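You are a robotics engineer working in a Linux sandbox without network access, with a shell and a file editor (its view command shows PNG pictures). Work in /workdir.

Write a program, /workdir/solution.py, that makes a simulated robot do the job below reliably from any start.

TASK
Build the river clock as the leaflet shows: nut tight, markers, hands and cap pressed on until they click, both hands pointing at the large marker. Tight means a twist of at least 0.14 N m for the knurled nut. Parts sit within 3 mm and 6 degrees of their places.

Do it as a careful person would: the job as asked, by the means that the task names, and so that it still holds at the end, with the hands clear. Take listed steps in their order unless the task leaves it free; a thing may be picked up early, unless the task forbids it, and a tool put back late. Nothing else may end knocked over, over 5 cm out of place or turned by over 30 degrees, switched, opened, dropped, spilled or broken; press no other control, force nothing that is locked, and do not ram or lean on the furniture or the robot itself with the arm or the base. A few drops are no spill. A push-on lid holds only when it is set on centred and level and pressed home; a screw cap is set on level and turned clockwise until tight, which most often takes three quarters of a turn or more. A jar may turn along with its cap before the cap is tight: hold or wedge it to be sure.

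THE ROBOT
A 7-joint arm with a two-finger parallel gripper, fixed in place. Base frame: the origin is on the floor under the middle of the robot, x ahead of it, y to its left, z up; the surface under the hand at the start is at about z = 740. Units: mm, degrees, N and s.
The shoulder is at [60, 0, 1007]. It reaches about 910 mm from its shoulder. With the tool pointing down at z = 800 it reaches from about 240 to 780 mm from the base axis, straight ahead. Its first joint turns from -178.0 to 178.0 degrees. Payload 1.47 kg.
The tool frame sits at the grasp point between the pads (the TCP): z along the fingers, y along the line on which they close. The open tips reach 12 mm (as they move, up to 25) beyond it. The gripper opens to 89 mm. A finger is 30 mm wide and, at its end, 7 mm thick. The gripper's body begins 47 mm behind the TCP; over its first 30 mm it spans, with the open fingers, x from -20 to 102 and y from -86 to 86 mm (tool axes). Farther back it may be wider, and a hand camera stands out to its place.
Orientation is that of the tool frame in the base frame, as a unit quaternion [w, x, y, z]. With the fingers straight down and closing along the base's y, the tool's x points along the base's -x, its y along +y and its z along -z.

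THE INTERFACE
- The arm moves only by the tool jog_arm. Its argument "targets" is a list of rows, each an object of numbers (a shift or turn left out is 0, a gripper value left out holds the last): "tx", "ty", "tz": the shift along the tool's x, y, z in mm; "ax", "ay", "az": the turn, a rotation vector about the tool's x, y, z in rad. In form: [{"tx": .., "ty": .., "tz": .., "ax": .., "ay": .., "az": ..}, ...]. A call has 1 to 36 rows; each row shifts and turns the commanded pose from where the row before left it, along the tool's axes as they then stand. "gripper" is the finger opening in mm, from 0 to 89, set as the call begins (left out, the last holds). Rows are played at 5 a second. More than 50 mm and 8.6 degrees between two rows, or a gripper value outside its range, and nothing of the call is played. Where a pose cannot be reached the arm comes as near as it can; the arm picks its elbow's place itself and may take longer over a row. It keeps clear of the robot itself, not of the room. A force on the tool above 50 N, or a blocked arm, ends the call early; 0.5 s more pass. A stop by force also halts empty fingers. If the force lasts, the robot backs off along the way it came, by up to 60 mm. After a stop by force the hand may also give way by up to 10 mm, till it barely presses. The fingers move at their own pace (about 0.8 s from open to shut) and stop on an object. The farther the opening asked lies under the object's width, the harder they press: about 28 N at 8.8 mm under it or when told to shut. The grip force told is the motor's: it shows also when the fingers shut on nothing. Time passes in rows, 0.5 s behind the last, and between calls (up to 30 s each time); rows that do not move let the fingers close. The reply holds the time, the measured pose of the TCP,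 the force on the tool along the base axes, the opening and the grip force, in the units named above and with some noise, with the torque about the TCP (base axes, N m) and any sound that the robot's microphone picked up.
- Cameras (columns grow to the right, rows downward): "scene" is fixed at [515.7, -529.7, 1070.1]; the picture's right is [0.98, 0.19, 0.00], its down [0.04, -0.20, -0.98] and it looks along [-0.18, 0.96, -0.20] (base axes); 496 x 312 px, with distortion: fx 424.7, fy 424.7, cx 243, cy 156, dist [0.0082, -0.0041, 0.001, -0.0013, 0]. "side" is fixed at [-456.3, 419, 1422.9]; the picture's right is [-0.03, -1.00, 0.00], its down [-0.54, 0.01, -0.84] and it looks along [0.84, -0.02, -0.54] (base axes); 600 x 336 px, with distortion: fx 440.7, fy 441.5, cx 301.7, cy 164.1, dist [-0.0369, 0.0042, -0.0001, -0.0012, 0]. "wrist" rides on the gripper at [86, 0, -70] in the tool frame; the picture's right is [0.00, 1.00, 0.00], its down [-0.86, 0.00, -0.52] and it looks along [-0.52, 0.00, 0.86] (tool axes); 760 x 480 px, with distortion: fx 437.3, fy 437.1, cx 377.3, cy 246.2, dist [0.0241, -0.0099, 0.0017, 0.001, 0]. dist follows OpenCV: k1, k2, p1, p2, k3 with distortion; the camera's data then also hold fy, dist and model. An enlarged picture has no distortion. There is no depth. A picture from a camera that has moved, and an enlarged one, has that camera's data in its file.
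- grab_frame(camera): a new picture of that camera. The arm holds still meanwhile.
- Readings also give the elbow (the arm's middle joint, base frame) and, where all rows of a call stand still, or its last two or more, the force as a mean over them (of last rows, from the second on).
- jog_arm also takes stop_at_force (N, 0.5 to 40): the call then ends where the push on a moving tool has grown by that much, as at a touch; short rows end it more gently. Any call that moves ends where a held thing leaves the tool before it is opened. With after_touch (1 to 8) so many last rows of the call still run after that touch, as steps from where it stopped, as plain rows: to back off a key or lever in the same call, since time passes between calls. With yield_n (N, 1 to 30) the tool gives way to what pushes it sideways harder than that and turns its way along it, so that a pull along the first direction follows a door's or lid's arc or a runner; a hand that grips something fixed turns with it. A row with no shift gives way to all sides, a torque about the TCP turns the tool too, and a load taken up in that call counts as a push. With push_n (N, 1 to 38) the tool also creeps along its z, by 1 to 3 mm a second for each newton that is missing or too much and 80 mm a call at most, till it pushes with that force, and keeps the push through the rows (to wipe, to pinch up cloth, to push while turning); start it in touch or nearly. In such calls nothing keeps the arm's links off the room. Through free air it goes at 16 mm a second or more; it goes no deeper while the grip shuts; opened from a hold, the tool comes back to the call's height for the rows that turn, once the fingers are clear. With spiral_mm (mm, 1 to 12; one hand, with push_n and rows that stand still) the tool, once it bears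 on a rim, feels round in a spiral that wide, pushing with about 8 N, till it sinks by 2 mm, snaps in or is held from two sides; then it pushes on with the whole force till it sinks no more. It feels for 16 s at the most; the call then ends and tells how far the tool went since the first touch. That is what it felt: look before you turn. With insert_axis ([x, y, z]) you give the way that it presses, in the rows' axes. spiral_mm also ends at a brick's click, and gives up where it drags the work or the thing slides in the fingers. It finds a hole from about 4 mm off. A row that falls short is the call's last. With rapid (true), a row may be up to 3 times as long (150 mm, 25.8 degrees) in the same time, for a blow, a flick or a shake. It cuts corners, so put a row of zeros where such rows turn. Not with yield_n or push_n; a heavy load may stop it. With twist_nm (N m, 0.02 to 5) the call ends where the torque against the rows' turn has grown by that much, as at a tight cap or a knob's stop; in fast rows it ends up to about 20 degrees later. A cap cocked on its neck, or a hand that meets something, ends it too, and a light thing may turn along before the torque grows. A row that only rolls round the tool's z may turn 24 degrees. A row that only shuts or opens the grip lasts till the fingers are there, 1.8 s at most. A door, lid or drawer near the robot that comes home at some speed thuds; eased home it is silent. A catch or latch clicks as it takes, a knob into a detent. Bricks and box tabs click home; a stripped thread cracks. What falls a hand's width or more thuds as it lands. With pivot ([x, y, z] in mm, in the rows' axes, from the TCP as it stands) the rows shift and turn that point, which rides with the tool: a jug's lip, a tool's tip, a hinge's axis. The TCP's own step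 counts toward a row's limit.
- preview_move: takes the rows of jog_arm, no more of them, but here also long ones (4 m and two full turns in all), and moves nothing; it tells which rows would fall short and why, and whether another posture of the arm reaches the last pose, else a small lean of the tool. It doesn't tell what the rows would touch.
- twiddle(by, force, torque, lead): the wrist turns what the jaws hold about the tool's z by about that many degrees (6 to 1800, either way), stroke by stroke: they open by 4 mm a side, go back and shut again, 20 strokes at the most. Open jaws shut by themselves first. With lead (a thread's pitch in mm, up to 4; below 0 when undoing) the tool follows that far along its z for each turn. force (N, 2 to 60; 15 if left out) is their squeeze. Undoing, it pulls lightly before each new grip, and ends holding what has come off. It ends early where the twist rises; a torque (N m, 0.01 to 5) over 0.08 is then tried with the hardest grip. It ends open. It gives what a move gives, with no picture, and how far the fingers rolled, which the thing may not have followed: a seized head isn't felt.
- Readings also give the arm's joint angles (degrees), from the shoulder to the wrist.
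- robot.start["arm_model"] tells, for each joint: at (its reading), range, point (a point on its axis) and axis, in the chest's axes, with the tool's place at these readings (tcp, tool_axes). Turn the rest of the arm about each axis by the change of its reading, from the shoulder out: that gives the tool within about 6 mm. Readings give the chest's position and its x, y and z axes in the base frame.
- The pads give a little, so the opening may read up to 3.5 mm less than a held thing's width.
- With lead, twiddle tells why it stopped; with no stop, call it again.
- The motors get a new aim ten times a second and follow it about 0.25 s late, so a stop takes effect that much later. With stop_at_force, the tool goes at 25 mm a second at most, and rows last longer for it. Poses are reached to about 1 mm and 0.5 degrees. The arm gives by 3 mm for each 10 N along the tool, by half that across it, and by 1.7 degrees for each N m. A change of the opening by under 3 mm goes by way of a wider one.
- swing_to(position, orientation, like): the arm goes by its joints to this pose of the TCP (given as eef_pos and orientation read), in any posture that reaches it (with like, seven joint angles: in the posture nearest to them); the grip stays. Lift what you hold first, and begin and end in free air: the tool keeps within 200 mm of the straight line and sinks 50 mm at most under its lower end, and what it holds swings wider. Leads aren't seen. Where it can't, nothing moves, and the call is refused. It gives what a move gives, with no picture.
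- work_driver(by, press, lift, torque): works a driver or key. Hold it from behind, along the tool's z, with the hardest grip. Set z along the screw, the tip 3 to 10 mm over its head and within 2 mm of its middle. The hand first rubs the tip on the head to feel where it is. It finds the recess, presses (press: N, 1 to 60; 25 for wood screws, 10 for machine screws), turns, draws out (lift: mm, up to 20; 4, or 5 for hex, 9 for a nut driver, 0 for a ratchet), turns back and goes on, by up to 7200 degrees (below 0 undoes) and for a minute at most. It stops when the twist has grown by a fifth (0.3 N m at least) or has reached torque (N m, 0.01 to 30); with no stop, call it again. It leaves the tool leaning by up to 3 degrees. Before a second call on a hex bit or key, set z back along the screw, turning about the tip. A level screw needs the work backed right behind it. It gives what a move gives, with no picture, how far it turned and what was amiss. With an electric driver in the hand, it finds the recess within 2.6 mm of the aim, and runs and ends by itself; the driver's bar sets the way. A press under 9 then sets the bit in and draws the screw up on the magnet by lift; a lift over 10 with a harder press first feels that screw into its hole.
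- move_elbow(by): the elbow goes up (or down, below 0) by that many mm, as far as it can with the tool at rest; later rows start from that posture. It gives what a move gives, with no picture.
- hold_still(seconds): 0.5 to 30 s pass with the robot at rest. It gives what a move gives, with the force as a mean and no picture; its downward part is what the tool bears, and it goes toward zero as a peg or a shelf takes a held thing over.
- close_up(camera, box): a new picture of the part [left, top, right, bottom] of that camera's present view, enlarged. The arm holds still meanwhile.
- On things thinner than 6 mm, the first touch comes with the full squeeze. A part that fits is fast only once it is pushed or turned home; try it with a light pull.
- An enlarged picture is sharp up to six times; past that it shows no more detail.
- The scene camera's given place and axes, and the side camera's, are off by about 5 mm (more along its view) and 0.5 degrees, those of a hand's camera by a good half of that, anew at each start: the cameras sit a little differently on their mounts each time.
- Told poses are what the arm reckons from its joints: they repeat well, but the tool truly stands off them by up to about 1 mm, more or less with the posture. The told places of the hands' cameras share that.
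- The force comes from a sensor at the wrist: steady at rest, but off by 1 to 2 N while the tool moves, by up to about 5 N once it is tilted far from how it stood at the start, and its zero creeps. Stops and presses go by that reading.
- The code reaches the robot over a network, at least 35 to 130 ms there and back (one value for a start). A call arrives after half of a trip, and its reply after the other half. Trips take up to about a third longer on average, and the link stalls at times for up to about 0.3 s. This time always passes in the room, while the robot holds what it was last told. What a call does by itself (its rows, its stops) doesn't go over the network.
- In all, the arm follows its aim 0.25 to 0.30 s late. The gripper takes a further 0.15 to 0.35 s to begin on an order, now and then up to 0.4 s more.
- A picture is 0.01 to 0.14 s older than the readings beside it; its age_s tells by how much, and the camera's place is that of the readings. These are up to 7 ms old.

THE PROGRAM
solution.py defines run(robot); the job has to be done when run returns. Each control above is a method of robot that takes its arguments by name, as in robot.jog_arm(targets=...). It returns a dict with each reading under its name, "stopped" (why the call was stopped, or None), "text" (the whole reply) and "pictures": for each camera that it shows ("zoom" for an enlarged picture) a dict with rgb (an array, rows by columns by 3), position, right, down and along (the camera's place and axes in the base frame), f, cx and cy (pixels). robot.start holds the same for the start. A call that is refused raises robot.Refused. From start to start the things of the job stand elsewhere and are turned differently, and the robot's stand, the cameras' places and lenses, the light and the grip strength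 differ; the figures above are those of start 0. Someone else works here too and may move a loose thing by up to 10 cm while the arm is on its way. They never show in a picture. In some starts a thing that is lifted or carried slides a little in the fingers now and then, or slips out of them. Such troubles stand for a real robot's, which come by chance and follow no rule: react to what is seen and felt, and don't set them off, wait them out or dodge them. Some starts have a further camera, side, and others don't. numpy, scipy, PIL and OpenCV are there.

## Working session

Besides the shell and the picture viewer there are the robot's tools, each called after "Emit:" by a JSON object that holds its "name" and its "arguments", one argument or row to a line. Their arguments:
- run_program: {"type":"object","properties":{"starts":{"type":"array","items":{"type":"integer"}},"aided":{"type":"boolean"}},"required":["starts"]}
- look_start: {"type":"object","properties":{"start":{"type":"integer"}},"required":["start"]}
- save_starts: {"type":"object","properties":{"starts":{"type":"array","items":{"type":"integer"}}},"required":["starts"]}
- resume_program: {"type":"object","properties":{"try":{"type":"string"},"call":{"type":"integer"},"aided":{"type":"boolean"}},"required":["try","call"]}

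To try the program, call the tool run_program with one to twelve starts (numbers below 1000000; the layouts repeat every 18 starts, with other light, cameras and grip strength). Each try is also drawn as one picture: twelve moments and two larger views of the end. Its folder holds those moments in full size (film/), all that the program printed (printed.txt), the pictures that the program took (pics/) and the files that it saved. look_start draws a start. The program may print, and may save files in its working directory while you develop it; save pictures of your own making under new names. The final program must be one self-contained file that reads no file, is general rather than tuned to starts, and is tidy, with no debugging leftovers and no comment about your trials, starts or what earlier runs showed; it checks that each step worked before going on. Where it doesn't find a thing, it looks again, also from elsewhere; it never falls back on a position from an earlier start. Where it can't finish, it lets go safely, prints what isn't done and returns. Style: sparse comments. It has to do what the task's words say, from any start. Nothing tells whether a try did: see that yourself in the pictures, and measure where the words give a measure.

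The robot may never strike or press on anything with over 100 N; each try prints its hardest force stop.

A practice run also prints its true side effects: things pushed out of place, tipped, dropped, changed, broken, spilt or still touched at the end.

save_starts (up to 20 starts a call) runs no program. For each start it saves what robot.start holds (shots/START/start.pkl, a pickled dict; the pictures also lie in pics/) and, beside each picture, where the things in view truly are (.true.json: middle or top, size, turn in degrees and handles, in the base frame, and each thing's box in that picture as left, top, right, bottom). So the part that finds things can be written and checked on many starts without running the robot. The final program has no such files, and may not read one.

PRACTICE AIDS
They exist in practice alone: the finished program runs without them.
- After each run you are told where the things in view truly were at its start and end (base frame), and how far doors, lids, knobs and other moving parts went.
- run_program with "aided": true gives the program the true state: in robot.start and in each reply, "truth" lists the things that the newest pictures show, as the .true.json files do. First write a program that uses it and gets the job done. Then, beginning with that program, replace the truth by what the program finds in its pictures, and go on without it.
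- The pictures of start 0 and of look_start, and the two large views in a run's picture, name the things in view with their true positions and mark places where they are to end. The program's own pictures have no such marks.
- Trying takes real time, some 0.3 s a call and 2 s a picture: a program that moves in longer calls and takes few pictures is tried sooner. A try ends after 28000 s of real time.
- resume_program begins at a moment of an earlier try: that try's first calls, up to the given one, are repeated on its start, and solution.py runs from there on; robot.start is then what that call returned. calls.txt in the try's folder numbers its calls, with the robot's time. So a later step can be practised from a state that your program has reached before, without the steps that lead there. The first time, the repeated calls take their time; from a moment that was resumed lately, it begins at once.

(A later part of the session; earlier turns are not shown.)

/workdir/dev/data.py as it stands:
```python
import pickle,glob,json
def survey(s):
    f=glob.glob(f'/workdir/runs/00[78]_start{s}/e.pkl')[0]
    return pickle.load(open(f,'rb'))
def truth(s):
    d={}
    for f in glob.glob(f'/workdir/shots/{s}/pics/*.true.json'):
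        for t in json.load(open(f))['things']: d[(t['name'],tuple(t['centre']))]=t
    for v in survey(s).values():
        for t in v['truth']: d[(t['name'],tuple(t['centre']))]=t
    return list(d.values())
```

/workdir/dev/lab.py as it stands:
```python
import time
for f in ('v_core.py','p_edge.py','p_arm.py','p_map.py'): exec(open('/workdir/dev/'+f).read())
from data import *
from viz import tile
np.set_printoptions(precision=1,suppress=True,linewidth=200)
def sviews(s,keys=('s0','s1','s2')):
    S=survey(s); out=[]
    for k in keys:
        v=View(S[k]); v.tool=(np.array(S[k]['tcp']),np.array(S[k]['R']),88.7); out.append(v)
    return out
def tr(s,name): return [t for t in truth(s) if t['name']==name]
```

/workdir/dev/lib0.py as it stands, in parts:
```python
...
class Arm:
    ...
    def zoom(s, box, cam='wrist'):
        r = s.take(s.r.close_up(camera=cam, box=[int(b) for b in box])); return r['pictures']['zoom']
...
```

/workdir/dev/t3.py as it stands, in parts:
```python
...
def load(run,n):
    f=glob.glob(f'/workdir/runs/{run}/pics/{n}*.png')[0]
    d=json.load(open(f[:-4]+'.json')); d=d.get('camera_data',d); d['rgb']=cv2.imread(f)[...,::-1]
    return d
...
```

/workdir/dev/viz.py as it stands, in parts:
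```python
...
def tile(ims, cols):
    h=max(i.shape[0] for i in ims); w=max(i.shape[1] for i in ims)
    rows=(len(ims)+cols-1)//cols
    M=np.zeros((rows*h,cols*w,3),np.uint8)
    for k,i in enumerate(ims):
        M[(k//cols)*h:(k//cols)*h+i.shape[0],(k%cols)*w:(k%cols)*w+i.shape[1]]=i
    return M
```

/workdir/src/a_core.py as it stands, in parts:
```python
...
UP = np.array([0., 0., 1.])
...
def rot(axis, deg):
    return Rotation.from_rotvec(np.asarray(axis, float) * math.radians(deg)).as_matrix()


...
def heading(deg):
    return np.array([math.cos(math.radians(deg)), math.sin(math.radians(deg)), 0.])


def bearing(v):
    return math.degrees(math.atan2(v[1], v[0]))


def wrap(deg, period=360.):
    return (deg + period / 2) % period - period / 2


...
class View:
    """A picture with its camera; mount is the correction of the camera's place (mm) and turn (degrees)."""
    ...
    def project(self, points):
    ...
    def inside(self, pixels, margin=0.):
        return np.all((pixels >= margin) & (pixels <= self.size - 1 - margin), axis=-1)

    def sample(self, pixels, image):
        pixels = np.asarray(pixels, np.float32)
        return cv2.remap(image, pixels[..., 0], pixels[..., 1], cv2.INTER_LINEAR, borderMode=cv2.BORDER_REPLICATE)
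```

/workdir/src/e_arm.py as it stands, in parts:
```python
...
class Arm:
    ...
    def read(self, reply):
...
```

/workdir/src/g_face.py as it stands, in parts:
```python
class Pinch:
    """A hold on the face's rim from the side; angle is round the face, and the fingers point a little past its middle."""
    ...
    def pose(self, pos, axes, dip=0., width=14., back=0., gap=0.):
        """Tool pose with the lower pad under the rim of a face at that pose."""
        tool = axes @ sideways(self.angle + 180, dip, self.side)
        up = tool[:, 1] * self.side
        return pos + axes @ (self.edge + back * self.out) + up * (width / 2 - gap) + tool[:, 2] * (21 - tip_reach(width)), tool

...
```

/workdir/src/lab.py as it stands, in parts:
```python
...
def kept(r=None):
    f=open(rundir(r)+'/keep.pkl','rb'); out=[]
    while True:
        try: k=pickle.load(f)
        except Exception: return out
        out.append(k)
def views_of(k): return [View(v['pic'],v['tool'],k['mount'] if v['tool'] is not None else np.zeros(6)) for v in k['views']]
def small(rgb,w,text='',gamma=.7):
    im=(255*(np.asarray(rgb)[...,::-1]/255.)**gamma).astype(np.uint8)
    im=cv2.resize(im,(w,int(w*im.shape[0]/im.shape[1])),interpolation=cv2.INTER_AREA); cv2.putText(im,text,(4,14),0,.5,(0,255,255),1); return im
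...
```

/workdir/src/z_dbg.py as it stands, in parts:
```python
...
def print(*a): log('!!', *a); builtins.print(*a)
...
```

Emit:
{"name": "run_program", "arguments": {
  "starts": [21,109,148,110,115,118,119,121,124,108,116,140],
  "aided": true
}}

```text
start 21: the program ran to its end; ended at 667 s after 450 calls; force stops 0; side effects: none; picture: runs/028_start21/film.png
truly, at the start (base frame, mm): clock movement middle [739.0, 33.0, 774.0], turned -40.0 degrees; clock face middle [340.0, 561.0, 771.0], turned -6.0 degrees; washer middle [651.0, 70.0, 767.0], turned -135.0 degrees; large hour marker middle [483.0, 191.0, 748.0], turned 19.0 degrees; small hour marker middle [459.0, 162.0, 748.0], turned 14.0 degrees; small hour marker middle [552.0, 237.0, 748.0], turned -169.0 degrees; small hour marker middle [481.0, 130.0, 748.0], turned 25.0 degrees; knurled nut middle [609.0, 271.0, 744.0], turned 175.0 degrees; hour hand middle [651.0, 155.0, 744.0], turned 9.0 degrees; minute hand middle [714.0, 231.0, 744.0], turned 5.0 degrees; center cap middle [674.0, 288.0, 745.0], turned 116.0 degrees; drilled block middle [594.0, 127.0, 753.0], turned -45.0 degrees
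truly, at the end (base frame, mm): clock movement middle [484.0, 385.0, 786.0], turned -46.0 degrees; clock face middle [489.0, 389.0, 777.0], turned -46.0 degrees; washer middle [484.0, 384.0, 785.0], turned -132.0 degrees; large hour marker middle [529.0, 428.0, 785.0], turned 56.0 degrees; small hour marker middle [440.0, 342.0, 785.0], turned 38.0 degrees; small hour marker middle [528.0, 340.0, 785.0], turned -165.0 degrees; small hour marker middle [442.0, 429.0, 785.0], turned 54.0 degrees; knurled nut middle [484.0, 385.0, 790.0], turned -80.0 degrees; hour hand middle [495.0, 395.0, 802.0], turned -46.0 degrees; minute hand middle [500.0, 400.0, 811.0], turned -47.0 degrees; center cap middle [484.0, 385.0, 820.0], turned 136.0 degrees; leaflet middle [657.0, 570.0, 873.0], turned -45.0 degrees; drying rest middle [340.0, 555.0, 752.0], turned -18.0 degrees; drilled block middle [594.0, 127.0, 753.0], turned -45.0 degrees
The clock is built.

start 109: the program ran to its end; ended at 185 s after 102 calls; force stops 0; side effects: none; picture: runs/028_start109/film.png
truly, at the start (base frame, mm): clock movement middle [621.0, -61.0, 774.0], turned 46.0 degrees; clock face middle [178.0, 497.0, 771.0], turned -39.0 degrees; washer middle [548.0, 34.0, 767.0], turned -138.0 degrees; large hour marker middle [340.0, 119.0, 748.0], turned 1.0 degrees; small hour marker middle [307.0, 195.0, 748.0], turned -53.0 degrees; small hour marker middle [447.0, 9.0, 748.0], turned 76.0 degrees; small hour marker middle [523.0, 62.0, 758.0], turned -138.0 degrees; knurled nut middle [488.0, 205.0, 744.0], turned 0.0 degrees; hour hand middle [549.0, 147.0, 744.0], turned -84.0 degrees; minute hand middle [699.0, 263.0, 744.0], turned -48.0 degrees; center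 cap middle [578.0, 225.0, 745.0], turned 81.0 degrees; drilled block middle [494.0, 94.0, 753.0], turned -48.0 degrees
truly, at the end (base frame, mm): clock movement middle [378.0, 351.0, 786.0], turned 46.0 degrees; clock face middle [383.0, 355.0, 779.0], turned -49.0 degrees; washer middle [548.0, 34.0, 767.0], turned -138.0 degrees; large hour marker middle [340.0, 119.0, 748.0], turned 1.0 degrees; small hour marker middle [307.0, 195.0, 748.0], turned -53.0 degrees; small hour marker middle [447.0, 9.0, 748.0], turned 76.0 degrees; small hour marker middle [523.0, 62.0, 758.0], turned -138.0 degrees; knurled nut middle [488.0, 205.0, 744.0], turned 0.0 degrees; hour hand middle [549.0, 147.0, 744.0], turned -84.0 degrees; minute hand middle [699.0, 263.0, 744.0], turned -48.0 degrees; center cap middle [578.0, 225.0, 745.0], turned 81.0 degrees; leaflet middle [582.0, 502.0, 873.0], turned -42.0 degrees; drying rest middle [174.0, 493.0, 752.0], turned -51.0 degrees; drilled block middle [494.0, 94.0, 753.0], turned -48.0 degrees
face: the face is not where it was
face: the face is not where it was
face: the face is not where it was
Stopped: the face is not where it was. Not done: face, washer, nut, marker at 3, marker at 6, marker at 9, marker at 12, hour hand, minute hand, cap.

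start 148: the program ran to its end; ended at 524 s after 328 calls; force stops 0; side effects: none; picture: runs/028_start148/film.png
truly, at the start (base frame, mm): clock movement middle [742.0, 317.0, 774.0], turned -50.0 degrees; clock face middle [444.0, 517.0, 771.0], turned -29.0 degrees; washer middle [722.0, 70.0, 767.0], turned -135.0 degrees; large hour marker middle [638.0, 154.0, 758.0], turned -135.0 degrees; small hour marker middle [522.0, 150.0, 748.0], turned 9.0 degrees; small hour marker middle [664.0, 1.0, 748.0], turned 164.0 degrees; small hour marker middle [585.0, 62.0, 748.0], turned 106.0 degrees; knurled nut middle [491.0, 228.0, 744.0], turned -123.0 degrees; hour hand middle [758.0, 145.0, 744.0], turned -97.0 degrees; minute hand middle [826.0, 233.0, 744.0], turned -53.0 degrees; center cap middle [673.0, 266.0, 745.0], turned -148.0 degrees; drilled block middle [665.0, 127.0, 753.0], turned -45.0 degrees
truly, at the end (base frame, mm): clock movement middle [556.0, 385.0, 786.0], turned -45.0 degrees; clock face middle [560.0, 389.0, 777.0], turned -47.0 degrees; washer middle [555.0, 385.0, 785.0], turned -124.0 degrees; large hour marker middle [638.0, 154.0, 758.0], turned -135.0 degrees; small hour marker middle [511.0, 343.0, 785.0], turned 36.0 degrees; small hour marker middle [647.0, 52.0, 746.0], turned -163.0 degrees; small hour marker middle [598.0, 340.0, 785.0], turned 145.0 degrees; knurled nut middle [556.0, 385.0, 790.0], turned -12.0 degrees; hour hand middle [758.0, 145.0, 744.0], turned -97.0 degrees; minute hand middle [826.0, 233.0, 744.0], turned -53.0 degrees; center cap middle [673.0, 266.0, 745.0], turned -148.0 degrees; drilled block middle [665.0, 127.0, 753.0], turned -45.0 degrees
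marker at 9: the arm was stopped on its way
marker at 9: not upright
marker at 9: not upright
Stopped: not upright. Not done: marker at 9, marker at 12, hour hand, minute hand, cap.

start 110: the program ran to its end; ended at 522 s after 285 calls; force stops 0; side effects: none; picture: runs/028_start110/film.png
truly, at the start (base frame, mm): clock movement middle [682.0, 228.0, 774.0], turned -141.0 degrees; clock face middle [344.0, 473.0, 771.0], turned -45.0 degrees; washer middle [670.0, -24.0, 767.0], turned -133.0 degrees; large hour marker middle [507.0, 58.0, 748.0], turned 108.0 degrees; small hour marker middle [566.0, 204.0, 748.0], turned 179.0 degrees; small hour marker middle [685.0, 28.0, 748.0], turned 19.0 degrees; small hour marker middle [757.0, 151.0, 748.0], turned 22.0 degrees; knurled nut middle [610.0, 174.0, 744.0], turned -84.0 degrees; hour hand middle [723.0, 169.0, 744.0], turned -31.0 degrees; minute hand middle [810.0, 90.0, 744.0], turned -7.0 degrees; center cap middle [655.0, 85.0, 745.0], turned -156.0 degrees; drying rest middle [340.0, 469.0, 752.0], turned -57.0 degrees; leaflet middle [669.0, 484.0, 873.0], turned -46.0 degrees
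truly, at the end (base frame, mm): clock movement middle [484.0, 314.0, 786.0], turned -46.0 degrees; clock face middle [489.0, 318.0, 777.0], turned -45.0 degrees; washer middle [485.0, 314.0, 785.0], turned -114.0 degrees; large hour marker middle [507.0, 58.0, 748.0], turned 108.0 degrees; small hour marker middle [528.0, 270.0, 785.0], turned -158.0 degrees; small hour marker middle [441.0, 271.0, 785.0], turned 32.0 degrees; small hour marker middle [734.0, 98.0, 746.0], turned -24.0 degrees; knurled nut middle [484.0, 314.0, 790.0], turned 35.0 degrees; hour hand middle [723.0, 169.0, 744.0], turned -31.0 degrees; minute hand middle [810.0, 90.0, 744.0], turned -7.0 degrees; center cap middle [655.0, 85.0, 745.0], turned -156.0 degrees; drilled block middle [611.0, 31.0, 753.0], turned -43.0 degrees; leaflet middle [669.0, 484.0, 873.0], turned -46.0 degrees
marker at 9: not upright
marker at 9: not upright
marker at 9: not upright
Stopped: not upright. Not done: marker at 9, marker at 12, hour hand, minute hand, cap.

start 115: the program ran to its end; ended at 1305 s after 642 calls; force stops 0; side effects: none; picture: runs/028_start115/film.png
truly, at the start (base frame, mm): clock movement middle [707.0, 227.0, 774.0], turned -159.0 degrees; clock face middle [260.0, 363.0, 771.0], turned -25.0 degrees; washer middle [533.0, -4.0, 767.0], turned -150.0 degrees; large hour marker middle [618.0, 170.0, 748.0], turned -28.0 degrees; small hour marker middle [548.0, 134.0, 748.0], turned 63.0 degrees; small hour marker middle [620.0, 90.0, 748.0], turned -125.0 degrees; small hour marker middle [698.0, 134.0, 748.0], turned 123.0 degrees; knurled nut middle [608.0, 253.0, 744.0], turned 7.0 degrees; hour hand middle [774.0, 335.0, 744.0], turned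 0.0 degrees; minute hand middle [686.0, 59.0, 744.0], turned -23.0 degrees; center cap middle [634.0, 133.0, 745.0], turned -32.0 degrees; drilled block middle [493.0, 67.0, 753.0], turned -60.0 degrees
truly, at the end (base frame, mm): clock movement middle [484.0, 314.0, 786.0], turned -136.0 degrees; clock face middle [489.0, 318.0, 777.0], turned -44.0 degrees; washer middle [485.0, 314.0, 785.0], turned -113.0 degrees; large hour marker middle [528.0, 359.0, 785.0], turned 1.0 degrees; small hour marker middle [441.0, 270.0, 785.0], turned 93.0 degrees; small hour marker middle [529.0, 271.0, 785.0], turned -89.0 degrees; small hour marker middle [441.0, 358.0, 785.0], turned 155.0 degrees; knurled nut middle [484.0, 314.0, 790.0], turned 163.0 degrees; hour hand middle [774.0, 335.0, 744.0], turned 0.0 degrees; minute hand middle [686.0, 59.0, 744.0], turned -23.0 degrees; center cap middle [634.0, 133.0, 745.0], turned -32.0 degrees; leaflet middle [617.0, 544.0, 873.0], turned -46.0 degrees; drying rest middle [258.0, 358.0, 752.0], turned -37.0 degrees
hour hand: no hour hand could be found and taken
hour hand: no hour hand could be found and taken
hour hand: no hour hand could be found and taken
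Stopped: no hour hand could be found and taken. Not done: hour hand, minute hand, cap.

start 118: the program ran to its end; ended at 210 s after 102 calls; force stops 0; side effects: none; picture: runs/028_start118/film.png
truly, at the start (base frame, mm): clock movement middle [434.0, 197.0, 774.0], turned 126.0 degrees; clock face middle [348.0, 566.0, 771.0], turned -60.0 degrees; washer middle [653.0, 49.0, 767.0], turned -139.0 degrees; large hour marker middle [645.0, 168.0, 748.0], turned -2.0 degrees; small hour marker middle [460.0, 126.0, 748.0], turned 139.0 degrees; small hour marker middle [732.0, 113.0, 748.0], turned 110.0 degrees; small hour marker middle [557.0, 80.0, 748.0], turned -132.0 degrees; knurled nut middle [608.0, 196.0, 744.0], turned 152.0 degrees; hour hand middle [687.0, 199.0, 744.0], turned -79.0 degrees; minute hand middle [835.0, 172.0, 744.0], turned -26.0 degrees; center cap middle [715.0, 272.0, 745.0], turned 26.0 degrees; drilled block middle [600.0, 110.0, 753.0], turned -49.0 degrees
truly, at the end (base frame, mm): clock movement middle [519.0, 351.0, 786.0], turned 135.0 degrees; clock face middle [522.0, 355.0, 780.0], turned -40.0 degrees; washer middle [653.0, 49.0, 767.0], turned -139.0 degrees; large hour marker middle [645.0, 168.0, 748.0], turned -2.0 degrees; small hour marker middle [460.0, 126.0, 748.0], turned 139.0 degrees; small hour marker middle [732.0, 113.0, 748.0], turned 110.0 degrees; small hour marker middle [557.0, 80.0, 748.0], turned -132.0 degrees; knurled nut middle [608.0, 196.0, 744.0], turned 152.0 degrees; hour hand middle [687.0, 199.0, 744.0], turned -79.0 degrees; minute hand middle [835.0, 172.0, 744.0], turned -26.0 degrees; center cap middle [715.0, 272.0, 745.0], turned 26.0 degrees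; leaflet middle [699.0, 527.0, 873.0], turned -47.0 degrees; drying rest middle [344.0, 563.0, 752.0], turned -72.0 degrees; drilled block middle [600.0, 110.0, 753.0], turned -49.0 degrees
face: the face is not where it was
face: the face is not where it was
face: the face is not where it was
Stopped: the face is not where it was. Not done: face, washer, nut, marker at 3, marker at 6, marker at 9, marker at 12, hour hand, minute hand, cap.

start 119: the program ran to its end; ended at 185 s after 105 calls; force stops 0; side effects: none; picture: runs/028_start119/film.png
truly, at the start (base frame, mm): clock movement middle [643.0, 101.0, 774.0], turned 128.0 degrees; clock face middle [278.0, 497.0, 771.0], turned -27.0 degrees; washer middle [600.0, 44.0, 767.0], turned -136.0 degrees; large hour marker middle [447.0, 82.0, 748.0], turned -163.0 degrees; small hour marker middle [455.0, 198.0, 748.0], turned 98.0 degrees; small hour marker middle [585.0, -10.0, 748.0], turned -163.0 degrees; small hour marker middle [517.0, 41.0, 748.0], turned 18.0 degrees; knurled nut middle [555.0, 241.0, 744.0], turned -118.0 degrees; hour hand middle [628.0, 253.0, 744.0], turned 24.0 degrees; minute hand middle [759.0, 242.0, 744.0], turned -52.0 degrees; center cap middle [542.0, 302.0, 745.0], turned 145.0 degrees; drying rest middle [276.0, 492.0, 752.0], turned -39.0 degrees; leaflet middle [547.0, 563.0, 873.0], turned -40.0 degrees
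truly, at the end (base frame, mm): clock movement middle [413.0, 386.0, 786.0], turned 135.0 degrees; clock face middle [417.0, 390.0, 780.0], turned -38.0 degrees; washer middle [600.0, 44.0, 767.0], turned -136.0 degrees; large hour marker middle [447.0, 82.0, 748.0], turned -163.0 degrees; small hour marker middle [455.0, 198.0, 748.0], turned 98.0 degrees; small hour marker middle [585.0, -10.0, 748.0], turned -163.0 degrees; small hour marker middle [517.0, 41.0, 748.0], turned 18.0 degrees; knurled nut middle [555.0, 241.0, 744.0], turned -118.0 degrees; hour hand middle [628.0, 253.0, 744.0], turned 24.0 degrees; minute hand middle [759.0, 242.0, 744.0], turned -52.0 degrees; center cap middle [542.0, 302.0, 745.0], turned 145.0 degrees; drying rest middle [276.0, 492.0, 752.0], turned -39.0 degrees; leaflet middle [547.0, 563.0, 873.0], turned -40.0 degrees; drilled block middle [543.0, 102.0, 753.0], turned -46.0 degrees
face: the face is not where it was
face: the face is not where it was
face: the face is not where it was
Stopped: the face is not where it was. Not done: face, washer, nut, marker at 3, marker at 6, marker at 9, marker at 12, hour hand, minute hand, cap.

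start 121: the program ran to its end; ended at 388 s after 236 calls; force stops 0; side effects: none; picture: runs/028_start121/film.png
truly, at the start (base frame, mm): clock movement middle [785.0, 99.0, 774.0], turned -24.0 degrees; clock face middle [227.0, 562.0, 771.0], turned -10.0 degrees; washer middle [598.0, 105.0, 767.0], turned -138.0 degrees; large hour marker middle [606.0, 290.0, 748.0], turned 17.0 degrees; small hour marker middle [515.0, 283.0, 748.0], turned 141.0 degrees; small hour marker middle [593.0, 199.0, 748.0], turned -62.0 degrees; small hour marker middle [506.0, 108.0, 748.0], turned 97.0 degrees; knurled nut middle [548.0, 313.0, 744.0], turned -139.0 degrees; hour hand middle [572.0, 243.0, 744.0], turned -60.0 degrees; minute hand middle [682.0, 140.0, 744.0], turned -62.0 degrees; center cap middle [611.0, 335.0, 745.0], turned 150.0 degrees; drilled block middle [544.0, 165.0, 753.0], turned -48.0 degrees
truly, at the end (base frame, mm): clock movement middle [449.0, 421.0, 786.0], turned 44.0 degrees; clock face middle [453.0, 425.0, 777.0], turned -48.0 degrees; washer middle [449.0, 422.0, 785.0], turned -121.0 degrees; large hour marker middle [606.0, 290.0, 748.0], turned 17.0 degrees; small hour marker middle [518.0, 278.0, 748.0], turned -106.0 degrees; small hour marker middle [593.0, 199.0, 748.0], turned -62.0 degrees; small hour marker middle [506.0, 108.0, 748.0], turned 97.0 degrees; knurled nut middle [449.0, 421.0, 790.0], turned -21.0 degrees; hour hand middle [572.0, 243.0, 744.0], turned -60.0 degrees; minute hand middle [682.0, 140.0, 744.0], turned -62.0 degrees; center cap middle [611.0, 335.0, 745.0], turned 150.0 degrees; drilled block middle [544.0, 165.0, 753.0], turned -48.0 degrees; leaflet middle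 [594.0, 595.0, 873.0], turned -46.0 degrees; drying rest middle [226.0, 556.0, 752.0], turned -22.0 degrees
marker at 3: the arm was stopped on its way
marker at 3: not upright
marker at 3: not upright
Stopped: not upright. Not done: marker at 3, marker at 6, marker at 9, marker at 12, hour hand, minute hand, cap.

start 124: the program ran to its end; ended at 105 s after 62 calls; force stops 0; side effects: clock dial is still touched; picture: runs/028_start124/film.png
truly, at the start (base frame, mm): clock movement middle [645.0, 103.0, 774.0], turned 37.0 degrees; clock face middle [313.0, 674.0, 771.0], turned -25.0 degrees; washer middle [616.0, 176.0, 767.0], turned -135.0 degrees; large hour marker middle [532.0, 260.0, 758.0], turned -135.0 degrees; small hour marker middle [426.0, 287.0, 748.0], turned -16.0 degrees; small hour marker middle [701.0, 231.0, 748.0], turned -62.0 degrees; small hour marker middle [466.0, 254.0, 748.0], turned 88.0 degrees; knurled nut middle [639.0, 398.0, 744.0], turned 148.0 degrees; hour hand middle [650.0, 326.0, 744.0], turned -84.0 degrees; minute hand middle [753.0, 403.0, 744.0], turned -16.0 degrees; center cap middle [532.0, 343.0, 745.0], turned -136.0 degrees; drilled block middle [559.0, 233.0, 753.0], turned -45.0 degrees
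truly, at the end (base frame, mm): clock movement middle [448.0, 491.0, 786.0], turned 45.0 degrees; clock face middle [452.0, 495.0, 802.0], turned -45.0 degrees; washer middle [616.0, 176.0, 767.0], turned -135.0 degrees; large hour marker middle [532.0, 260.0, 758.0], turned -135.0 degrees; small hour marker middle [426.0, 287.0, 748.0], turned -16.0 degrees; small hour marker middle [701.0, 231.0, 748.0], turned -62.0 degrees; small hour marker middle [466.0, 254.0, 748.0], turned 88.0 degrees; knurled nut middle [639.0, 398.0, 744.0], turned 148.0 degrees; hour hand middle [650.0, 326.0, 744.0], turned -84.0 degrees; minute hand middle [753.0, 403.0, 744.0], turned -16.0 degrees; center cap middle [532.0, 343.0, 745.0], turned -136.0 degrees; drying rest middle [310.0, 669.0, 752.0], turned -37.0 degrees; drilled block middle [559.0, 233.0, 753.0], turned -45.0 degrees; leaflet middle [645.0, 659.0, 873.0], turned -45.0 degrees
face: the face does not go on the shaft
Stopped: stuck on its side. Not done: face, washer, nut, marker at 3, marker at 6, marker at 9, marker at 12, hour hand, minute hand, cap.

start 108: the program ran to its end; ended at 205 s after 115 calls; force stops 0; side effects: none; picture: runs/028_start108/film.png
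truly, at the start (base frame, mm): clock movement middle [204.0, 421.0, 774.0], turned 88.0 degrees; clock face middle [233.0, 632.0, 771.0], turned -24.0 degrees; washer middle [609.0, 173.0, 767.0], turned -123.0 degrees; large hour marker middle [436.0, 348.0, 748.0], turned -147.0 degrees; small hour marker middle [392.0, 399.0, 760.0], turned 54.0 degrees; small hour marker middle [397.0, 321.0, 748.0], turned -147.0 degrees; small hour marker middle [421.0, 153.0, 748.0], turned 34.0 degrees; knurled nut middle [520.0, 394.0, 744.0], turned -71.0 degrees; hour hand middle [666.0, 359.0, 744.0], turned 59.0 degrees; minute hand middle [587.0, 334.0, 744.0], turned -46.0 degrees; center cap middle [541.0, 357.0, 745.0], turned -52.0 degrees; drilled block middle [541.0, 217.0, 753.0], turned -33.0 degrees; leaflet middle [570.0, 634.0, 873.0], turned -39.0 degrees
truly, at the end (base frame, mm): clock movement middle [379.0, 492.0, 786.0], turned 45.0 degrees; clock face middle [382.0, 497.0, 779.0], turned -39.0 degrees; washer middle [609.0, 173.0, 767.0], turned -123.0 degrees; large hour marker middle [436.0, 348.0, 748.0], turned -147.0 degrees; small hour marker middle [339.0, 320.0, 748.0], turned -7.0 degrees; small hour marker middle [397.0, 321.0, 748.0], turned -147.0 degrees; small hour marker middle [421.0, 153.0, 748.0], turned 34.0 degrees; knurled nut middle [520.0, 394.0, 744.0], turned -71.0 degrees; hour hand middle [666.0, 359.0, 744.0], turned 59.0 degrees; minute hand middle [587.0, 334.0, 744.0], turned -46.0 degrees; center cap middle [541.0, 357.0, 745.0], turned -52.0 degrees; drying rest middle [231.0, 627.0, 752.0], turned -36.0 degrees; leaflet middle [570.0, 634.0, 873.0], turned -39.0 degrees; drilled block middle [541.0, 217.0,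 753.0], turned -33.0 degrees
face: the face is not where it was
face: the face is not where it was
face: the face is not where it was
Stopped: the face is not where it was. Not done: face, washer, nut, marker at 3, marker at 6, marker at 9, marker at 12, hour hand, minute hand, cap.

start 116: the program ran to its end; ended at 202 s after 120 calls; force stops 0; side effects: none; picture: runs/028_start116/film.png
truly, at the start (base frame, mm): clock movement middle [531.0, 315.0, 774.0], turned 10.0 degrees; clock face middle [125.0, 541.0, 771.0], turned -54.0 degrees; washer middle [510.0, 70.0, 767.0], turned -135.0 degrees; large hour marker middle [426.0, 154.0, 758.0], turned -135.0 degrees; small hour marker middle [277.0, 280.0, 748.0], turned 121.0 degrees; small hour marker middle [540.0, 227.0, 748.0], turned 116.0 degrees; small hour marker middle [385.0, 148.0, 748.0], turned 144.0 degrees; knurled nut middle [428.0, 265.0, 744.0], turned -34.0 degrees; hour hand middle [698.0, 330.0, 744.0], turned 5.0 degrees; minute hand middle [640.0, 294.0, 744.0], turned -16.0 degrees; center cap middle [316.0, 177.0, 745.0], turned -78.0 degrees; drilled block middle [453.0, 127.0, 753.0], turned -45.0 degrees
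truly, at the end (base frame, mm): clock movement middle [343.0, 386.0, 786.0], turned 45.0 degrees; clock face middle [347.0, 390.0, 777.0], turned -47.0 degrees; washer middle [500.0, 85.0, 759.0], turned -120.0 degrees; large hour marker middle [429.0, 153.0, 758.0], turned -135.0 degrees; small hour marker middle [277.0, 280.0, 748.0], turned 121.0 degrees; small hour marker middle [385.0, 148.0, 748.0], turned 144.0 degrees; knurled nut middle [428.0, 265.0, 744.0], turned -34.0 degrees; hour hand middle [698.0, 330.0, 744.0], turned 5.0 degrees; minute hand middle [640.0, 294.0, 744.0], turned -16.0 degrees; center cap middle [316.0, 177.0, 745.0], turned -78.0 degrees; drilled block middle [456.0, 126.0, 753.0], turned -45.0 degrees
washer: the fingers missed the washer
washer: the fingers missed the washer
washer: the fingers missed the washer
Stopped: the fingers missed the washer. Not done: washer, nut, marker at 3, marker at 6, marker at 9, marker at 12, hour hand, minute hand, cap.

start 140: the program ran to its end; ended at 535 s after 362 calls; force stops 0; side effects: none; picture: runs/028_start140/film.png
truly, at the start (base frame, mm): clock movement middle [499.0, 338.0, 774.0], turned 114.0 degrees; clock face middle [178.0, 566.0, 771.0], turned -15.0 degrees; washer middle [392.0, 68.0, 767.0], turned -133.0 degrees; large hour marker middle [401.0, 334.0, 748.0], turned -143.0 degrees; small hour marker middle [374.0, 300.0, 748.0], turned -76.0 degrees; small hour marker middle [335.0, 121.0, 758.0], turned -133.0 degrees; small hour marker middle [392.0, 216.0, 748.0], turned 99.0 degrees; knurled nut middle [339.0, 256.0, 744.0], turned -32.0 degrees; hour hand middle [637.0, 366.0, 744.0], turned 29.0 degrees; minute hand middle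 [592.0, 309.0, 744.0], turned -70.0 degrees; center cap middle [488.0, 261.0, 745.0], turned -142.0 degrees; drilled block middle [333.0, 123.0, 753.0], turned -43.0 degrees
truly, at the end (base frame, mm): clock movement middle [307.0, 421.0, 786.0], turned 45.0 degrees; clock face middle [311.0, 425.0, 777.0], turned -44.0 degrees; washer middle [307.0, 420.0, 785.0], turned -122.0 degrees; large hour marker middle [350.0, 466.0, 785.0], turned -142.0 degrees; small hour marker middle [352.0, 378.0, 785.0], turned -74.0 degrees; small hour marker middle [263.0, 464.0, 785.0], turned -111.0 degrees; small hour marker middle [265.0, 376.0, 785.0], turned 112.0 degrees; knurled nut middle [307.0, 421.0, 790.0], turned 87.0 degrees; hour hand middle [318.0, 431.0, 802.0], turned -45.0 degrees; minute hand middle [322.0, 437.0, 811.0], turned -43.0 degrees; center cap middle [307.0, 421.0, 820.0], turned -127.0 degrees; drying rest middle [176.0, 561.0, 752.0], turned -27.0 degrees; leaflet middle [490.0, 602.0, 873.0], turned -46.0 degrees; drilled block middle [333.0, 123.0, 753.0], turned -43.0 degrees
The clock is built.
```

```bash
cd /workdir; grep -H 'held face' runs/028*/log.txt | cut -c10-; for s in 118 124; do echo == $s; grep -A14 'pinches' runs/028_start$s/log.txt | tail -10| cut -c1-170;  grep -A9 'held face' runs/028_start$s/log.txt | cut -c1-170; done
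```

```text
start108/log.txt:* held face 240 -1 true offset -1.4,0.2,4.9 -44.0 1
start109/log.txt:* held face 195 1 true offset -1.4,-0.2,3.5 -46.0 0
start110/log.txt:* held face 195 1 true offset -1.5,-0.3,1.6 -46.0 0
start115/log.txt:* held face 165 -1 true offset -0.2,1.9,1.4 -45.0 1
start116/log.txt:* held face 335 -1 true offset -0.7,0.1,2.7 -45.0 1
start118/log.txt:* held face 240 -1 true offset -2.3,-0.3,4.3 -45.0 0
start119/log.txt:* held face 240 -1 true offset -2.8,1.3,3.1 -45.0 1
start121/log.txt:* held face 185 1 true offset -2.3,-0.4,1.3 -46.0 0
start124/log.txt:* held face 240 -1 true offset -1.1,-0.3,7.6 -44.0 1
start140/log.txt:* held face 240 -1 true offset -0.6,0.6,4.5 -44.0 1
start148/log.txt:* held face 240 -1 true offset -1.1,1.5,5.1 -44.0 1
start21/log.txt:* held face 280 1 true offset 0.6,-1.7,-0.7 -45.0 1
== 118
* face True 343.01,562.47,763.78 -59.71 [7] TRUE-est 0.2,0.8,0.2 yaw -60.0 tilt 0
 #51 109 seat_face 230.5,550.2,805.4 y-89.9,-0.2 d 0.2,0.3,0.1 F 1.1,-0.7,-1.0 T 0.06,-0.06,0.09 w 36.0 0
 #52 112 seat_face 270.2,549.5,780.1 y-89.7,0.2 d -0.1,-0.6,-0.2 F 0.5,-0.5,-2.1 T 0.03,-0.09,0.08 w 36.0 1
 #53 114 seat_face 275.7,551.4,801.8 y-81.2,29.5 d 0.2,0.1,0.4 F 1.4,-0.6,-2.3 T 0.03,-0.18,0.12 w 36.0 1
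 #54 116 grip<seat_face 275.6,551.4,801.6 y-81.1,30.0 d 0.1,0.1,0.2 F 1.0,-0.8,-2.1 T 0.02,-0.13,0.13 w 22.1 0
 #55 117 seat_face 277.9,551.6,803.2 y-74.8,47.2 d -0.1,-0.1,0.2 F 1.5,-0.6,-2.2 T 0.03,-0.17,0.11 w 22.1 0
 #56 118 grip<seat_face 278.0,551.5,803.0 y-74.6,47.4 d 0.0,-0.2,-0.0 F 1.4,-0.6,-1.7 T -0.02,-0.18,0.12 w 13.9 27
 #57 120 seat_face 272.5,550.3,852.4 y-89.7,-68.2 d -0.1,0.2,0.4 F 2.2,-0.7,-3.7 T -0.02,-0.04,0.13 w 13.9 27
 #58 125 seat_face 441.7,316.6,834.9 y-37.8,89.8 d -0.0,-0.7,-0.0 F 1.9,-0.4,-3.8 T -0.02,-0.03,0.19 w 13.9 28
* held face 240 -1 true offset -2.3,-0.3,4.3 -45.0 0
* held face 240 -1 true offset -2.3,-0.3,4.3 -45.0 0
 #63 126 thread_face<seat_face 438.1,314.5,835.1 y-161.4,-90.0 d -0.1,0.5,0.2 F 1.8,-0.7,-3.7 T -0.01,-0.05,0.18 w 13.9 28
 #64 129 thread_face<seat_face 440.3,314.5,814.2 y-75.3,0.9 d 0.1,0.0,-0.1 F 2.2,-0.1,-3.2 T -0.01,0.03,0.19 w 13.9 28
 #65 130 grip<thread_face 440.3,314.5,814.2 y-75.3,0.9 d 0.1,0.0,-0.1 F 1.7,-0.3,-2.6 T 0.06,-0.15,0.12 w 22.8 0
 #66 133 thread_face<seat_face 400.6,304.5,817.1 y-75.9,-1.1 d -0.5,0.1,-0.3 F 1.8,-0.2,-1.0 T 0.05,-0.09,0.11 w 22.8 0
 #67 134 thread_face<seat_face 394.9,302.7,910.0 y-75.5,0.1 d -0.4,-0.2,0.6 F 1.1,-0.6,-0.9 T 0.07,-0.11,0.13 w 22.8 0
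 #68 136 change_posture<seat_face 395.0,302.6,929.7 y-75.5,0.1 d -0.3,-0.3,-0.3 F 1.4,-0.4,-1.3 T 0.07,-0.14,0.11 w 79.5 0
 #69 140 swing<change_posture 552.8,383.1,937.6 y44.4,0.0 d 157.5,80.2,7.6 F -0.3,-0.1,-0.2 T 0.01,-0.05,0.01 w 79.5 0
 #70 141 change_posture<seat_face 552.5,383.1,937.7 y44.5,0.1 d 0.2,-0.2,0.2 F -0.3,0.0,-0.1 T -0.01,-0.05,0.01 w 79.5 0
 #71 142 go<look_at_face 534.8,367.0,898.6 y44.5,0.1 d -0.9,0.1,-0.4 F 0.2,0.1,-0.3 T -0.01,0.03,0.01 w 79.5 0
== 124
* face True 308.31,667.02,762.40 -24.51 [8] TRUE-est 2.4,2.0,1.6 yaw -25.0 tilt 0
 #49 86 seat_face 223.3,591.7,805.1 y-54.3,0.3 d -0.1,-0.1,-0.2 F 0.1,1.0,1.8 T -0.14,0.20,-0.09 w 35.7 0
 #50 90 seat_face 255.7,615.4,780.1 y-54.3,0.3 d -0.3,0.4,-0.2 F -0.2,0.8,0.8 T -0.15,0.19,-0.09 w 35.7 0
 #51 92 seat_face 258.9,619.5,801.6 y-46.0,29.1 d -0.6,0.5,0.2 F 0.1,0.9,1.2 T -0.13,0.24,-0.11 w 35.7 1
 #52 93 grip<seat_face 258.9,619.5,801.4 y-46.0,29.1 d -0.6,0.5,0.0 F 0.0,1.0,1.2 T -0.12,0.23,-0.11 w 21.9 1
 #53 94 seat_face 261.1,621.1,803.4 y-39.7,46.0 d -0.3,0.3,0.4 F 0.2,1.1,1.3 T -0.12,0.26,-0.09 w 21.9 0
 #54 95 grip<seat_face 261.5,620.8,802.3 y-39.1,47.4 d 0.1,0.0,-0.7 F 0.1,1.1,1.8 T -0.19,0.28,-0.11 w 14.1 28
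 #55 98 seat_face 257.7,616.8,852.4 y-72.2,-89.6 d -0.2,0.5,0.4 F 0.3,1.4,-0.1 T -0.20,0.39,-0.15 w 14.1 28
 #56 101 seat_face 370.7,457.8,833.7 y7.6,90.0 d 0.4,0.1,-0.3 F -0.2,1.2,0.7 T -0.12,0.62,-0.17 w 14.1 28
* held face 240 -1 true offset -1.1,-0.3,7.6 -44.0 1
* held face 240 -1 true offset -1.1,-0.3,7.6 -44.0 1
 #61 102 thread_face<seat_face 363.2,455.2,833.6 y52.6,90.1 d -0.0,0.5,-0.4 F -0.2,1.3,0.5 T -0.11,0.59,-0.20 w 14.1 28
 #62 105 thread_face<seat_face 365.5,455.3,816.0 y-76.5,-10.4 d 0.3,0.1,2.7 F 0.4,1.4,0.7 T -0.15,0.57,-0.20 w 14.1 28 stopped in row 9: TOUCH
!! face: the face does not go on the shaft
!! Stopped: stuck on its side. Not done: face, washer, nut, marker at 3, marker at 6, marker at 9, marker at 12, hour hand, minute hand, cap.
```

```bash
cd /workdir/src; ls ../runs/028_start118/film; python3 - <<'E'
from lab import *
ims=[]
for s in (118,109,108):
    fs=sorted(glob.glob('/workdir/runs/028_start%d/pics/*wrist.png'%s))
    log=open('/workdir/runs/028_start%d/log.txt'%s).read()
    z=sorted(glob.glob('/workdir/runs/028_start%d/pics/*zoom.png'%s))[-1]
    f=[x for x in fs if x>z][0]; ims.append(small(cv2.imread(f)[...,::-1],500,str(s)+f[-14:],.8))
k=[k for k in kept('028_start118') if k['name']=='heldface'][0]
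ims+=[small(v['pic']['rgb'],500,'',.7) for v in k['views'][1:]]
cv2.imwrite('/workdir/m1.png',tile(ims,3))
E
```

```text
00_0s.png
01_14s.png
02_28s.png
03_52s.png
04_62s.png
05_85s.png
06_106s.png
07_120s.png
08_136s.png
09_155s.png
10_183s.png
11_210s.png
```

View /workdir/m1.png

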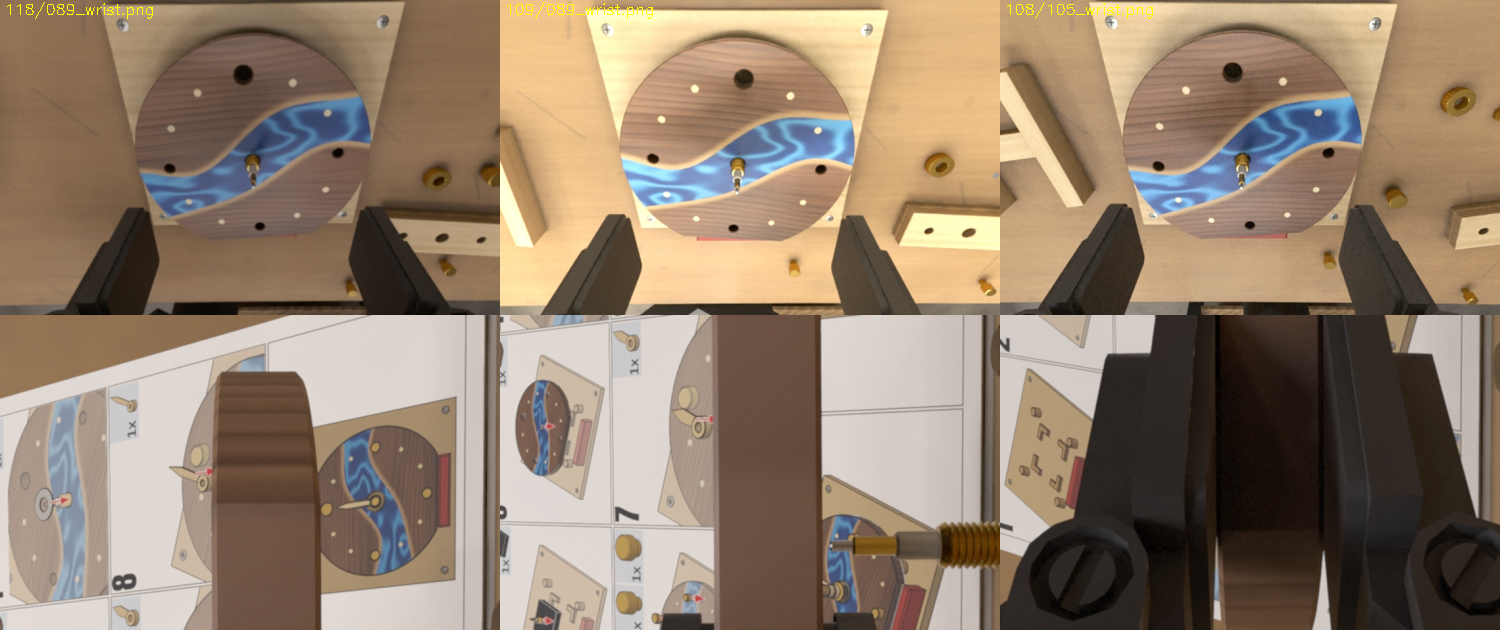

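```bash
cd /workdir/src; cat > x2.py <<'E'
def rim_panorama(views, angles, slopes):
    """The pictures on a fan of rays in the plane of the pinch, each ray spread across the rim by the slopes."""
    tool = views[0].tool[1]
    rays = np.stack(np.broadcast_arrays(np.sin(angles)[:, None], slopes, np.cos(angles)[:, None]), -1) @ tool.T
    panorama = np.zeros(rays.shape, np.float32)
    for view in views:
        pixels = view.project(view.pos + 100 * rays)
        panorama = np.where(view.inside(pixels)[..., None], view.sample(pixels, view.tone), panorama)
    return panorama
E
cat > t17.py <<'E'
from lab import *
exec(open('x2.py').read())
np.set_printoptions(precision=1)
def data():
  for r in sorted(glob.glob('/workdir/runs/028*')):
    for k in [k for k in kept(r.split('/')[-1]) if k['name']=='heldface']:
        V=views_of(k); tcp,tool,_=V[0].tool; pinch=Pinch(*k['pinch'])
        T=[t for t in k['truth'] if t['name']=='clock face'][0]; p=np.array(T['centre'])-5.5*heading(T['yaw']+90)-7*UP
        pos,axes=pinch.pose(np.zeros(3),np.eye(3)); pos,axes=tcp-tool@(pos@axes),tool@axes.T
        yield r[-3:],V,pinch,pos,axes,p,T['yaw']
if __name__=='__main__':
  pickle.dump([(n,[dict(rgb=v.rgb.astype(np.uint8),pos=v.pos,axes=v.axes,f=v.f,c=v.c,dist=v.dist,tool=v.tool) for v in V],(pi.angle,pi.side),*r) for n,V,pi,*r in data()],open('/tmp/held.pkl','wb'))
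  ims=[]
  for n,V,pinch,pos,axes,p,yaw in data():
    A=np.radians(np.arange(0,-61,-.07)); S=np.arange(-.085,.085,.0014)
    im=np.exp(rim_panorama(V,A,S))-20; ims.append(small(im.clip(0,255),len(S),n,.6))
  cv2.imwrite('/workdir/m1.png',np.hstack(ims))
E
python3 t17.py
```

```text
(no output)
```

View /workdir/m1.png

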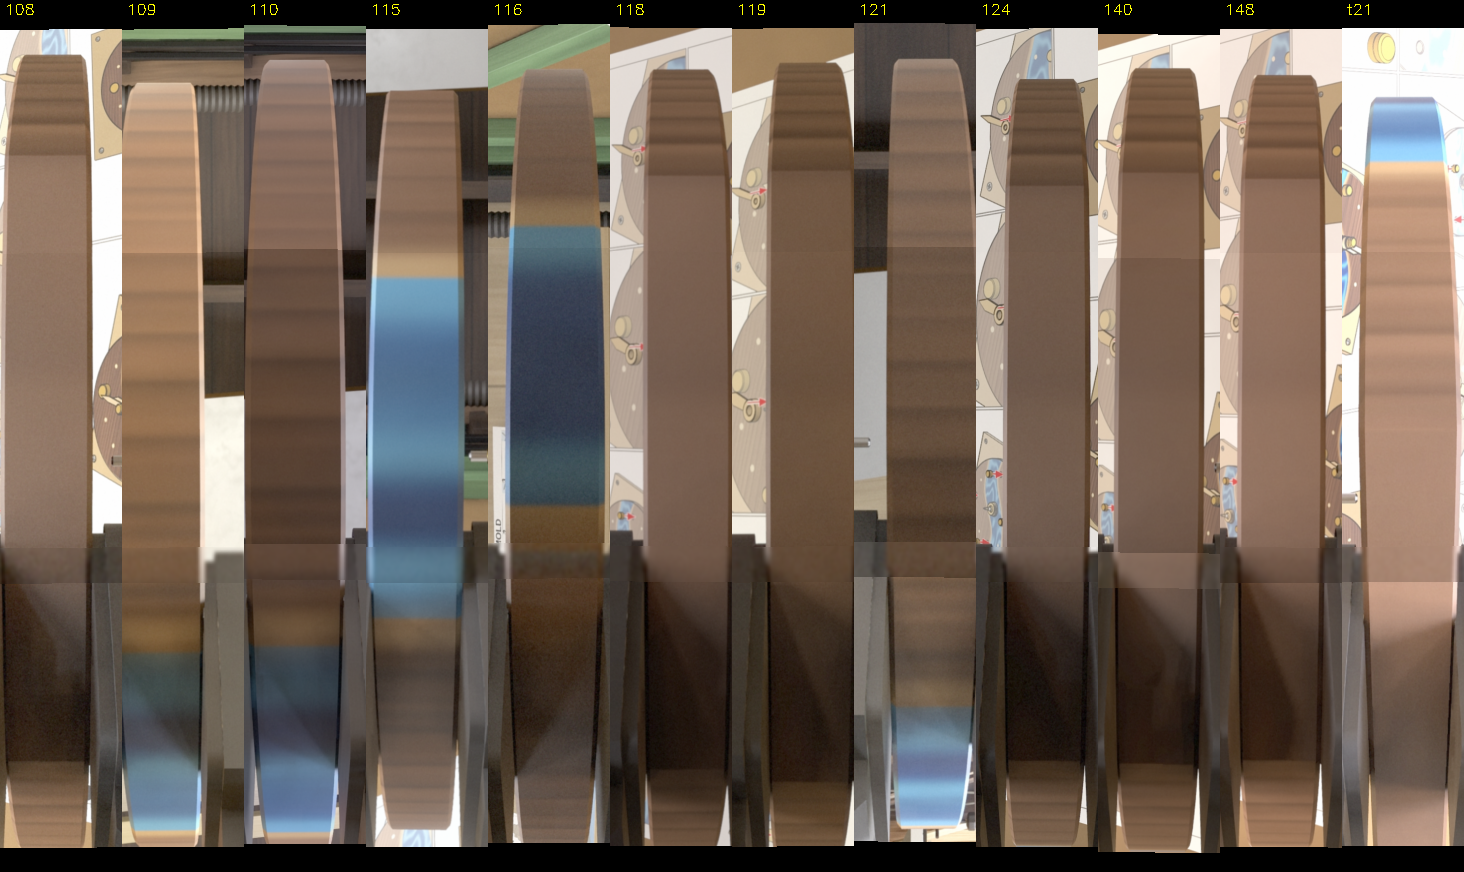

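```bash
cd /workdir/src; cat > x2.py <<'E'
def rim_gradients(views, angles, slopes):
    """Changes of tone along and across the rim, on a fan of rays in the plane of the pinch; later views take over."""
    rays = np.stack(np.broadcast_arrays(np.sin(angles)[:, None], slopes, np.cos(angles)[:, None]), -1) @ views[0].tool[1].T
    gradients = np.zeros((2, *rays.shape), np.float32)
    for view in views:
        pixels = view.project(view.pos + 100 * rays)
        seen = view.inside(pixels, 4)
        gradients[:, seen] = np.array(np.gradient(view.sample(pixels, view.tone), axis=(0, 1)))[:, seen]
    return gradients


def sight_rim(views, pos, axes):
    """The pose of a pinched face near the given one, from how thick its rim looks and from the marks on it."""
    tcp, tool, _ = views[0].tool
    angles, slopes = np.arange(-1.04, -.02, .0008), np.arange(-.1, .1, .0005)
    along, across = rim_gradients(views, angles, slopes)
    bands = np.arange(130, 680, 30)
    bands = len(angles) - bands
    edges = np.sqrt(np.linalg.norm(ndimage.uniform_filter1d(across, 15, axis=0)[bands], axis=2))
    halves, middles = np.arange(70, 160, .25), np.arange(165, 235, .5)
    lines = middles[:, None, None] + halves[:, None] * np.array([-1, -K, K, 1])
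    widths = np.array([np.interp(lines, np.arange(len(slopes)), e).mean(2).max(0) for e in edges])
    marks = np.sqrt(np.linalg.norm(ndimage.uniform_filter1d(along[:, 160:240].mean(1), 3, axis=0), axis=1))
    x, z, turn = (a.ravel() for a in np.meshgrid(np.arange(-9, 7, .4), np.arange(-6, 15, .4), np.arange(-10, 10.1, .4)))
    eye = (views[0].pos - pos) @ tool
    centre = x - eye[0] + 0j
    centre = z - eye[2] + 1j * (x - eye[0])
    normal = -axes[:, 1] @ tool
    flat = np.exp(1j * (math.atan2(normal[0], normal[2]) + np.radians(turn)))
    hand = -np.sign(axes[:, 2] @ tool[:, 1]) * HAND
    score = 0
    for angle, width in zip(angles[bands], widths):
        c, n = centre * np.exp(-1j * angle), flat * np.exp(-1j * angle)
        depth = np.maximum(c.real - np.sqrt(np.maximum(R0 ** 2 - c.imag ** 2, 0)), np.where(n.real < -.2, ((c * n.conj()).real + R0 - 11) / np.minimum(n.real, -.2), 0))
        score = score + W * np.interp(7 / depth / .0005, halves, width) / len(bands)
    s1 = score.copy()
    half = np.arcsin(85 / np.abs(centre))
    ends = [np.angle(centre) + side * half for side in (-1, 1)]
    for a in (3.8, 28.6, 180.7, 211.7, 240.5, 299.5):
        out = flat * np.exp(1j * hand * math.radians(a - 270))
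        point = centre + 85 * out
        score += np.interp(np.angle(point), angles, marks, 0, 0) * ((point * out.conj()).real < -15)
    for side, end in zip((-1, 1), ends):
        out = np.exp(1j * (end + side * np.pi / 2))
        cut = np.abs(np.angle(out / flat)) < math.radians(29.5)
        corners = [side * np.angle(centre + 85 * flat * np.exp(1j * math.radians(s * 29.5))) for s in (-1, 1)]
        score += 2 * np.interp(np.where(cut, side * np.maximum(*corners), end), angles, marks, 0, 0)
    best = score.argmax(); b1 = s1.argmax()
    return pos + tool @ [x[best], 0, z[best]], rot(tool[:, 1], turn[best]) @ axes, (x[b1], z[b1], turn[b1])
E
cat > t18.py <<'E'
from lab import *
np.set_printoptions(precision=1)
exec(open('x2.py').read())
D=[]
for n,Vs,pi,pos,axes,p,yaw in pickle.load(open('/tmp/held.pkl','rb')):
    V=[]
    for d in Vs:
        v=View.__new__(View); v.__dict__.update(d); v.rgb=v.rgb.astype(np.float32); v.tone=cv2.GaussianBlur(np.log(v.rgb+20),(0,0),.8); v.size=np.array(v.rgb.shape[1::-1]); V.append(v)
    D.append((n,V,pi,pos,axes,p,yaw))
HAND=-1
for K,R0,W in eval(sys.argv[1]):
  print('==',K,R0,W)
  for n,V,pi,pos,axes,p,yaw in D:
    t=time.time(); P,A,b1=sight_rim(V,pos,axes); tool=V[0].tool[1]; tr=(p-pos)@tool
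    print(n,pi,'true',tr[::2],'err',((P-p)@tool)[::2],'%.1f'%wrap(bearing(A[:,0])-yaw),'width only',np.array(b1[:2])-tr[::2],'%.1fs'%(time.time()-t))
E
python3 t18.py '[(.88,84.2,8)]'
```

```text
== 0.88 84.2 8
108 (240, -1) true [-1.4  4.9] err [0.  6.3] -0.8 width only [4.8 8.7] 0.6s
109 (195, 1) true [-1.4  3.5] err [ 8.  -2.3] 4.3 width only [-7.6 11.3] 0.5s
110 (195, 1) true [-1.5  1.6] err [4.9 0. ] 3.5 width only [ 0.1 -1.2] 0.5s
115 (165, -1) true [-0.2  1.4] err [ 0.4 -0.2] -0.8 width only [-0.  -1.4] 0.5s
116 (335, -1) true [-0.7  2.7] err [ 2.1 -0.3] -2.6 width only [ 0.1 -2.7] 0.5s
118 (240, -1) true [-2.3  4.3] err [-0.3  9.7] 3.9 width only [  1.3 -10.3] 0.5s
119 (240, -1) true [-2.8  3.1] err [1.  6.9] 4.4 width only [ 8.6 -9.1] 0.5s
121 (185, 1) true [-2.3  1.3] err [ 0.5 -0.1] 0.2 width only [8.9 8.3] 0.5s
124 (240, -1) true [-1.1  7.6] err [ 0.1 -2. ] -4.0 width only [ 0.9 -4. ] 0.5s
140 (240, -1) true [-0.6  4.5] err [-0.4 -0.5] -0.1 width only [-0.  -1.3] 0.5s
148 (240, -1) true [-1.1  5.1] err [-1.1 -1.1] 0.4 width only [-1.1 -1.9] 0.6s
t21 (280, 1) true [ 0.6 -0.7] err [-2.4  0.7] -1.1 width only [-2.   0.3] 0.5s
```

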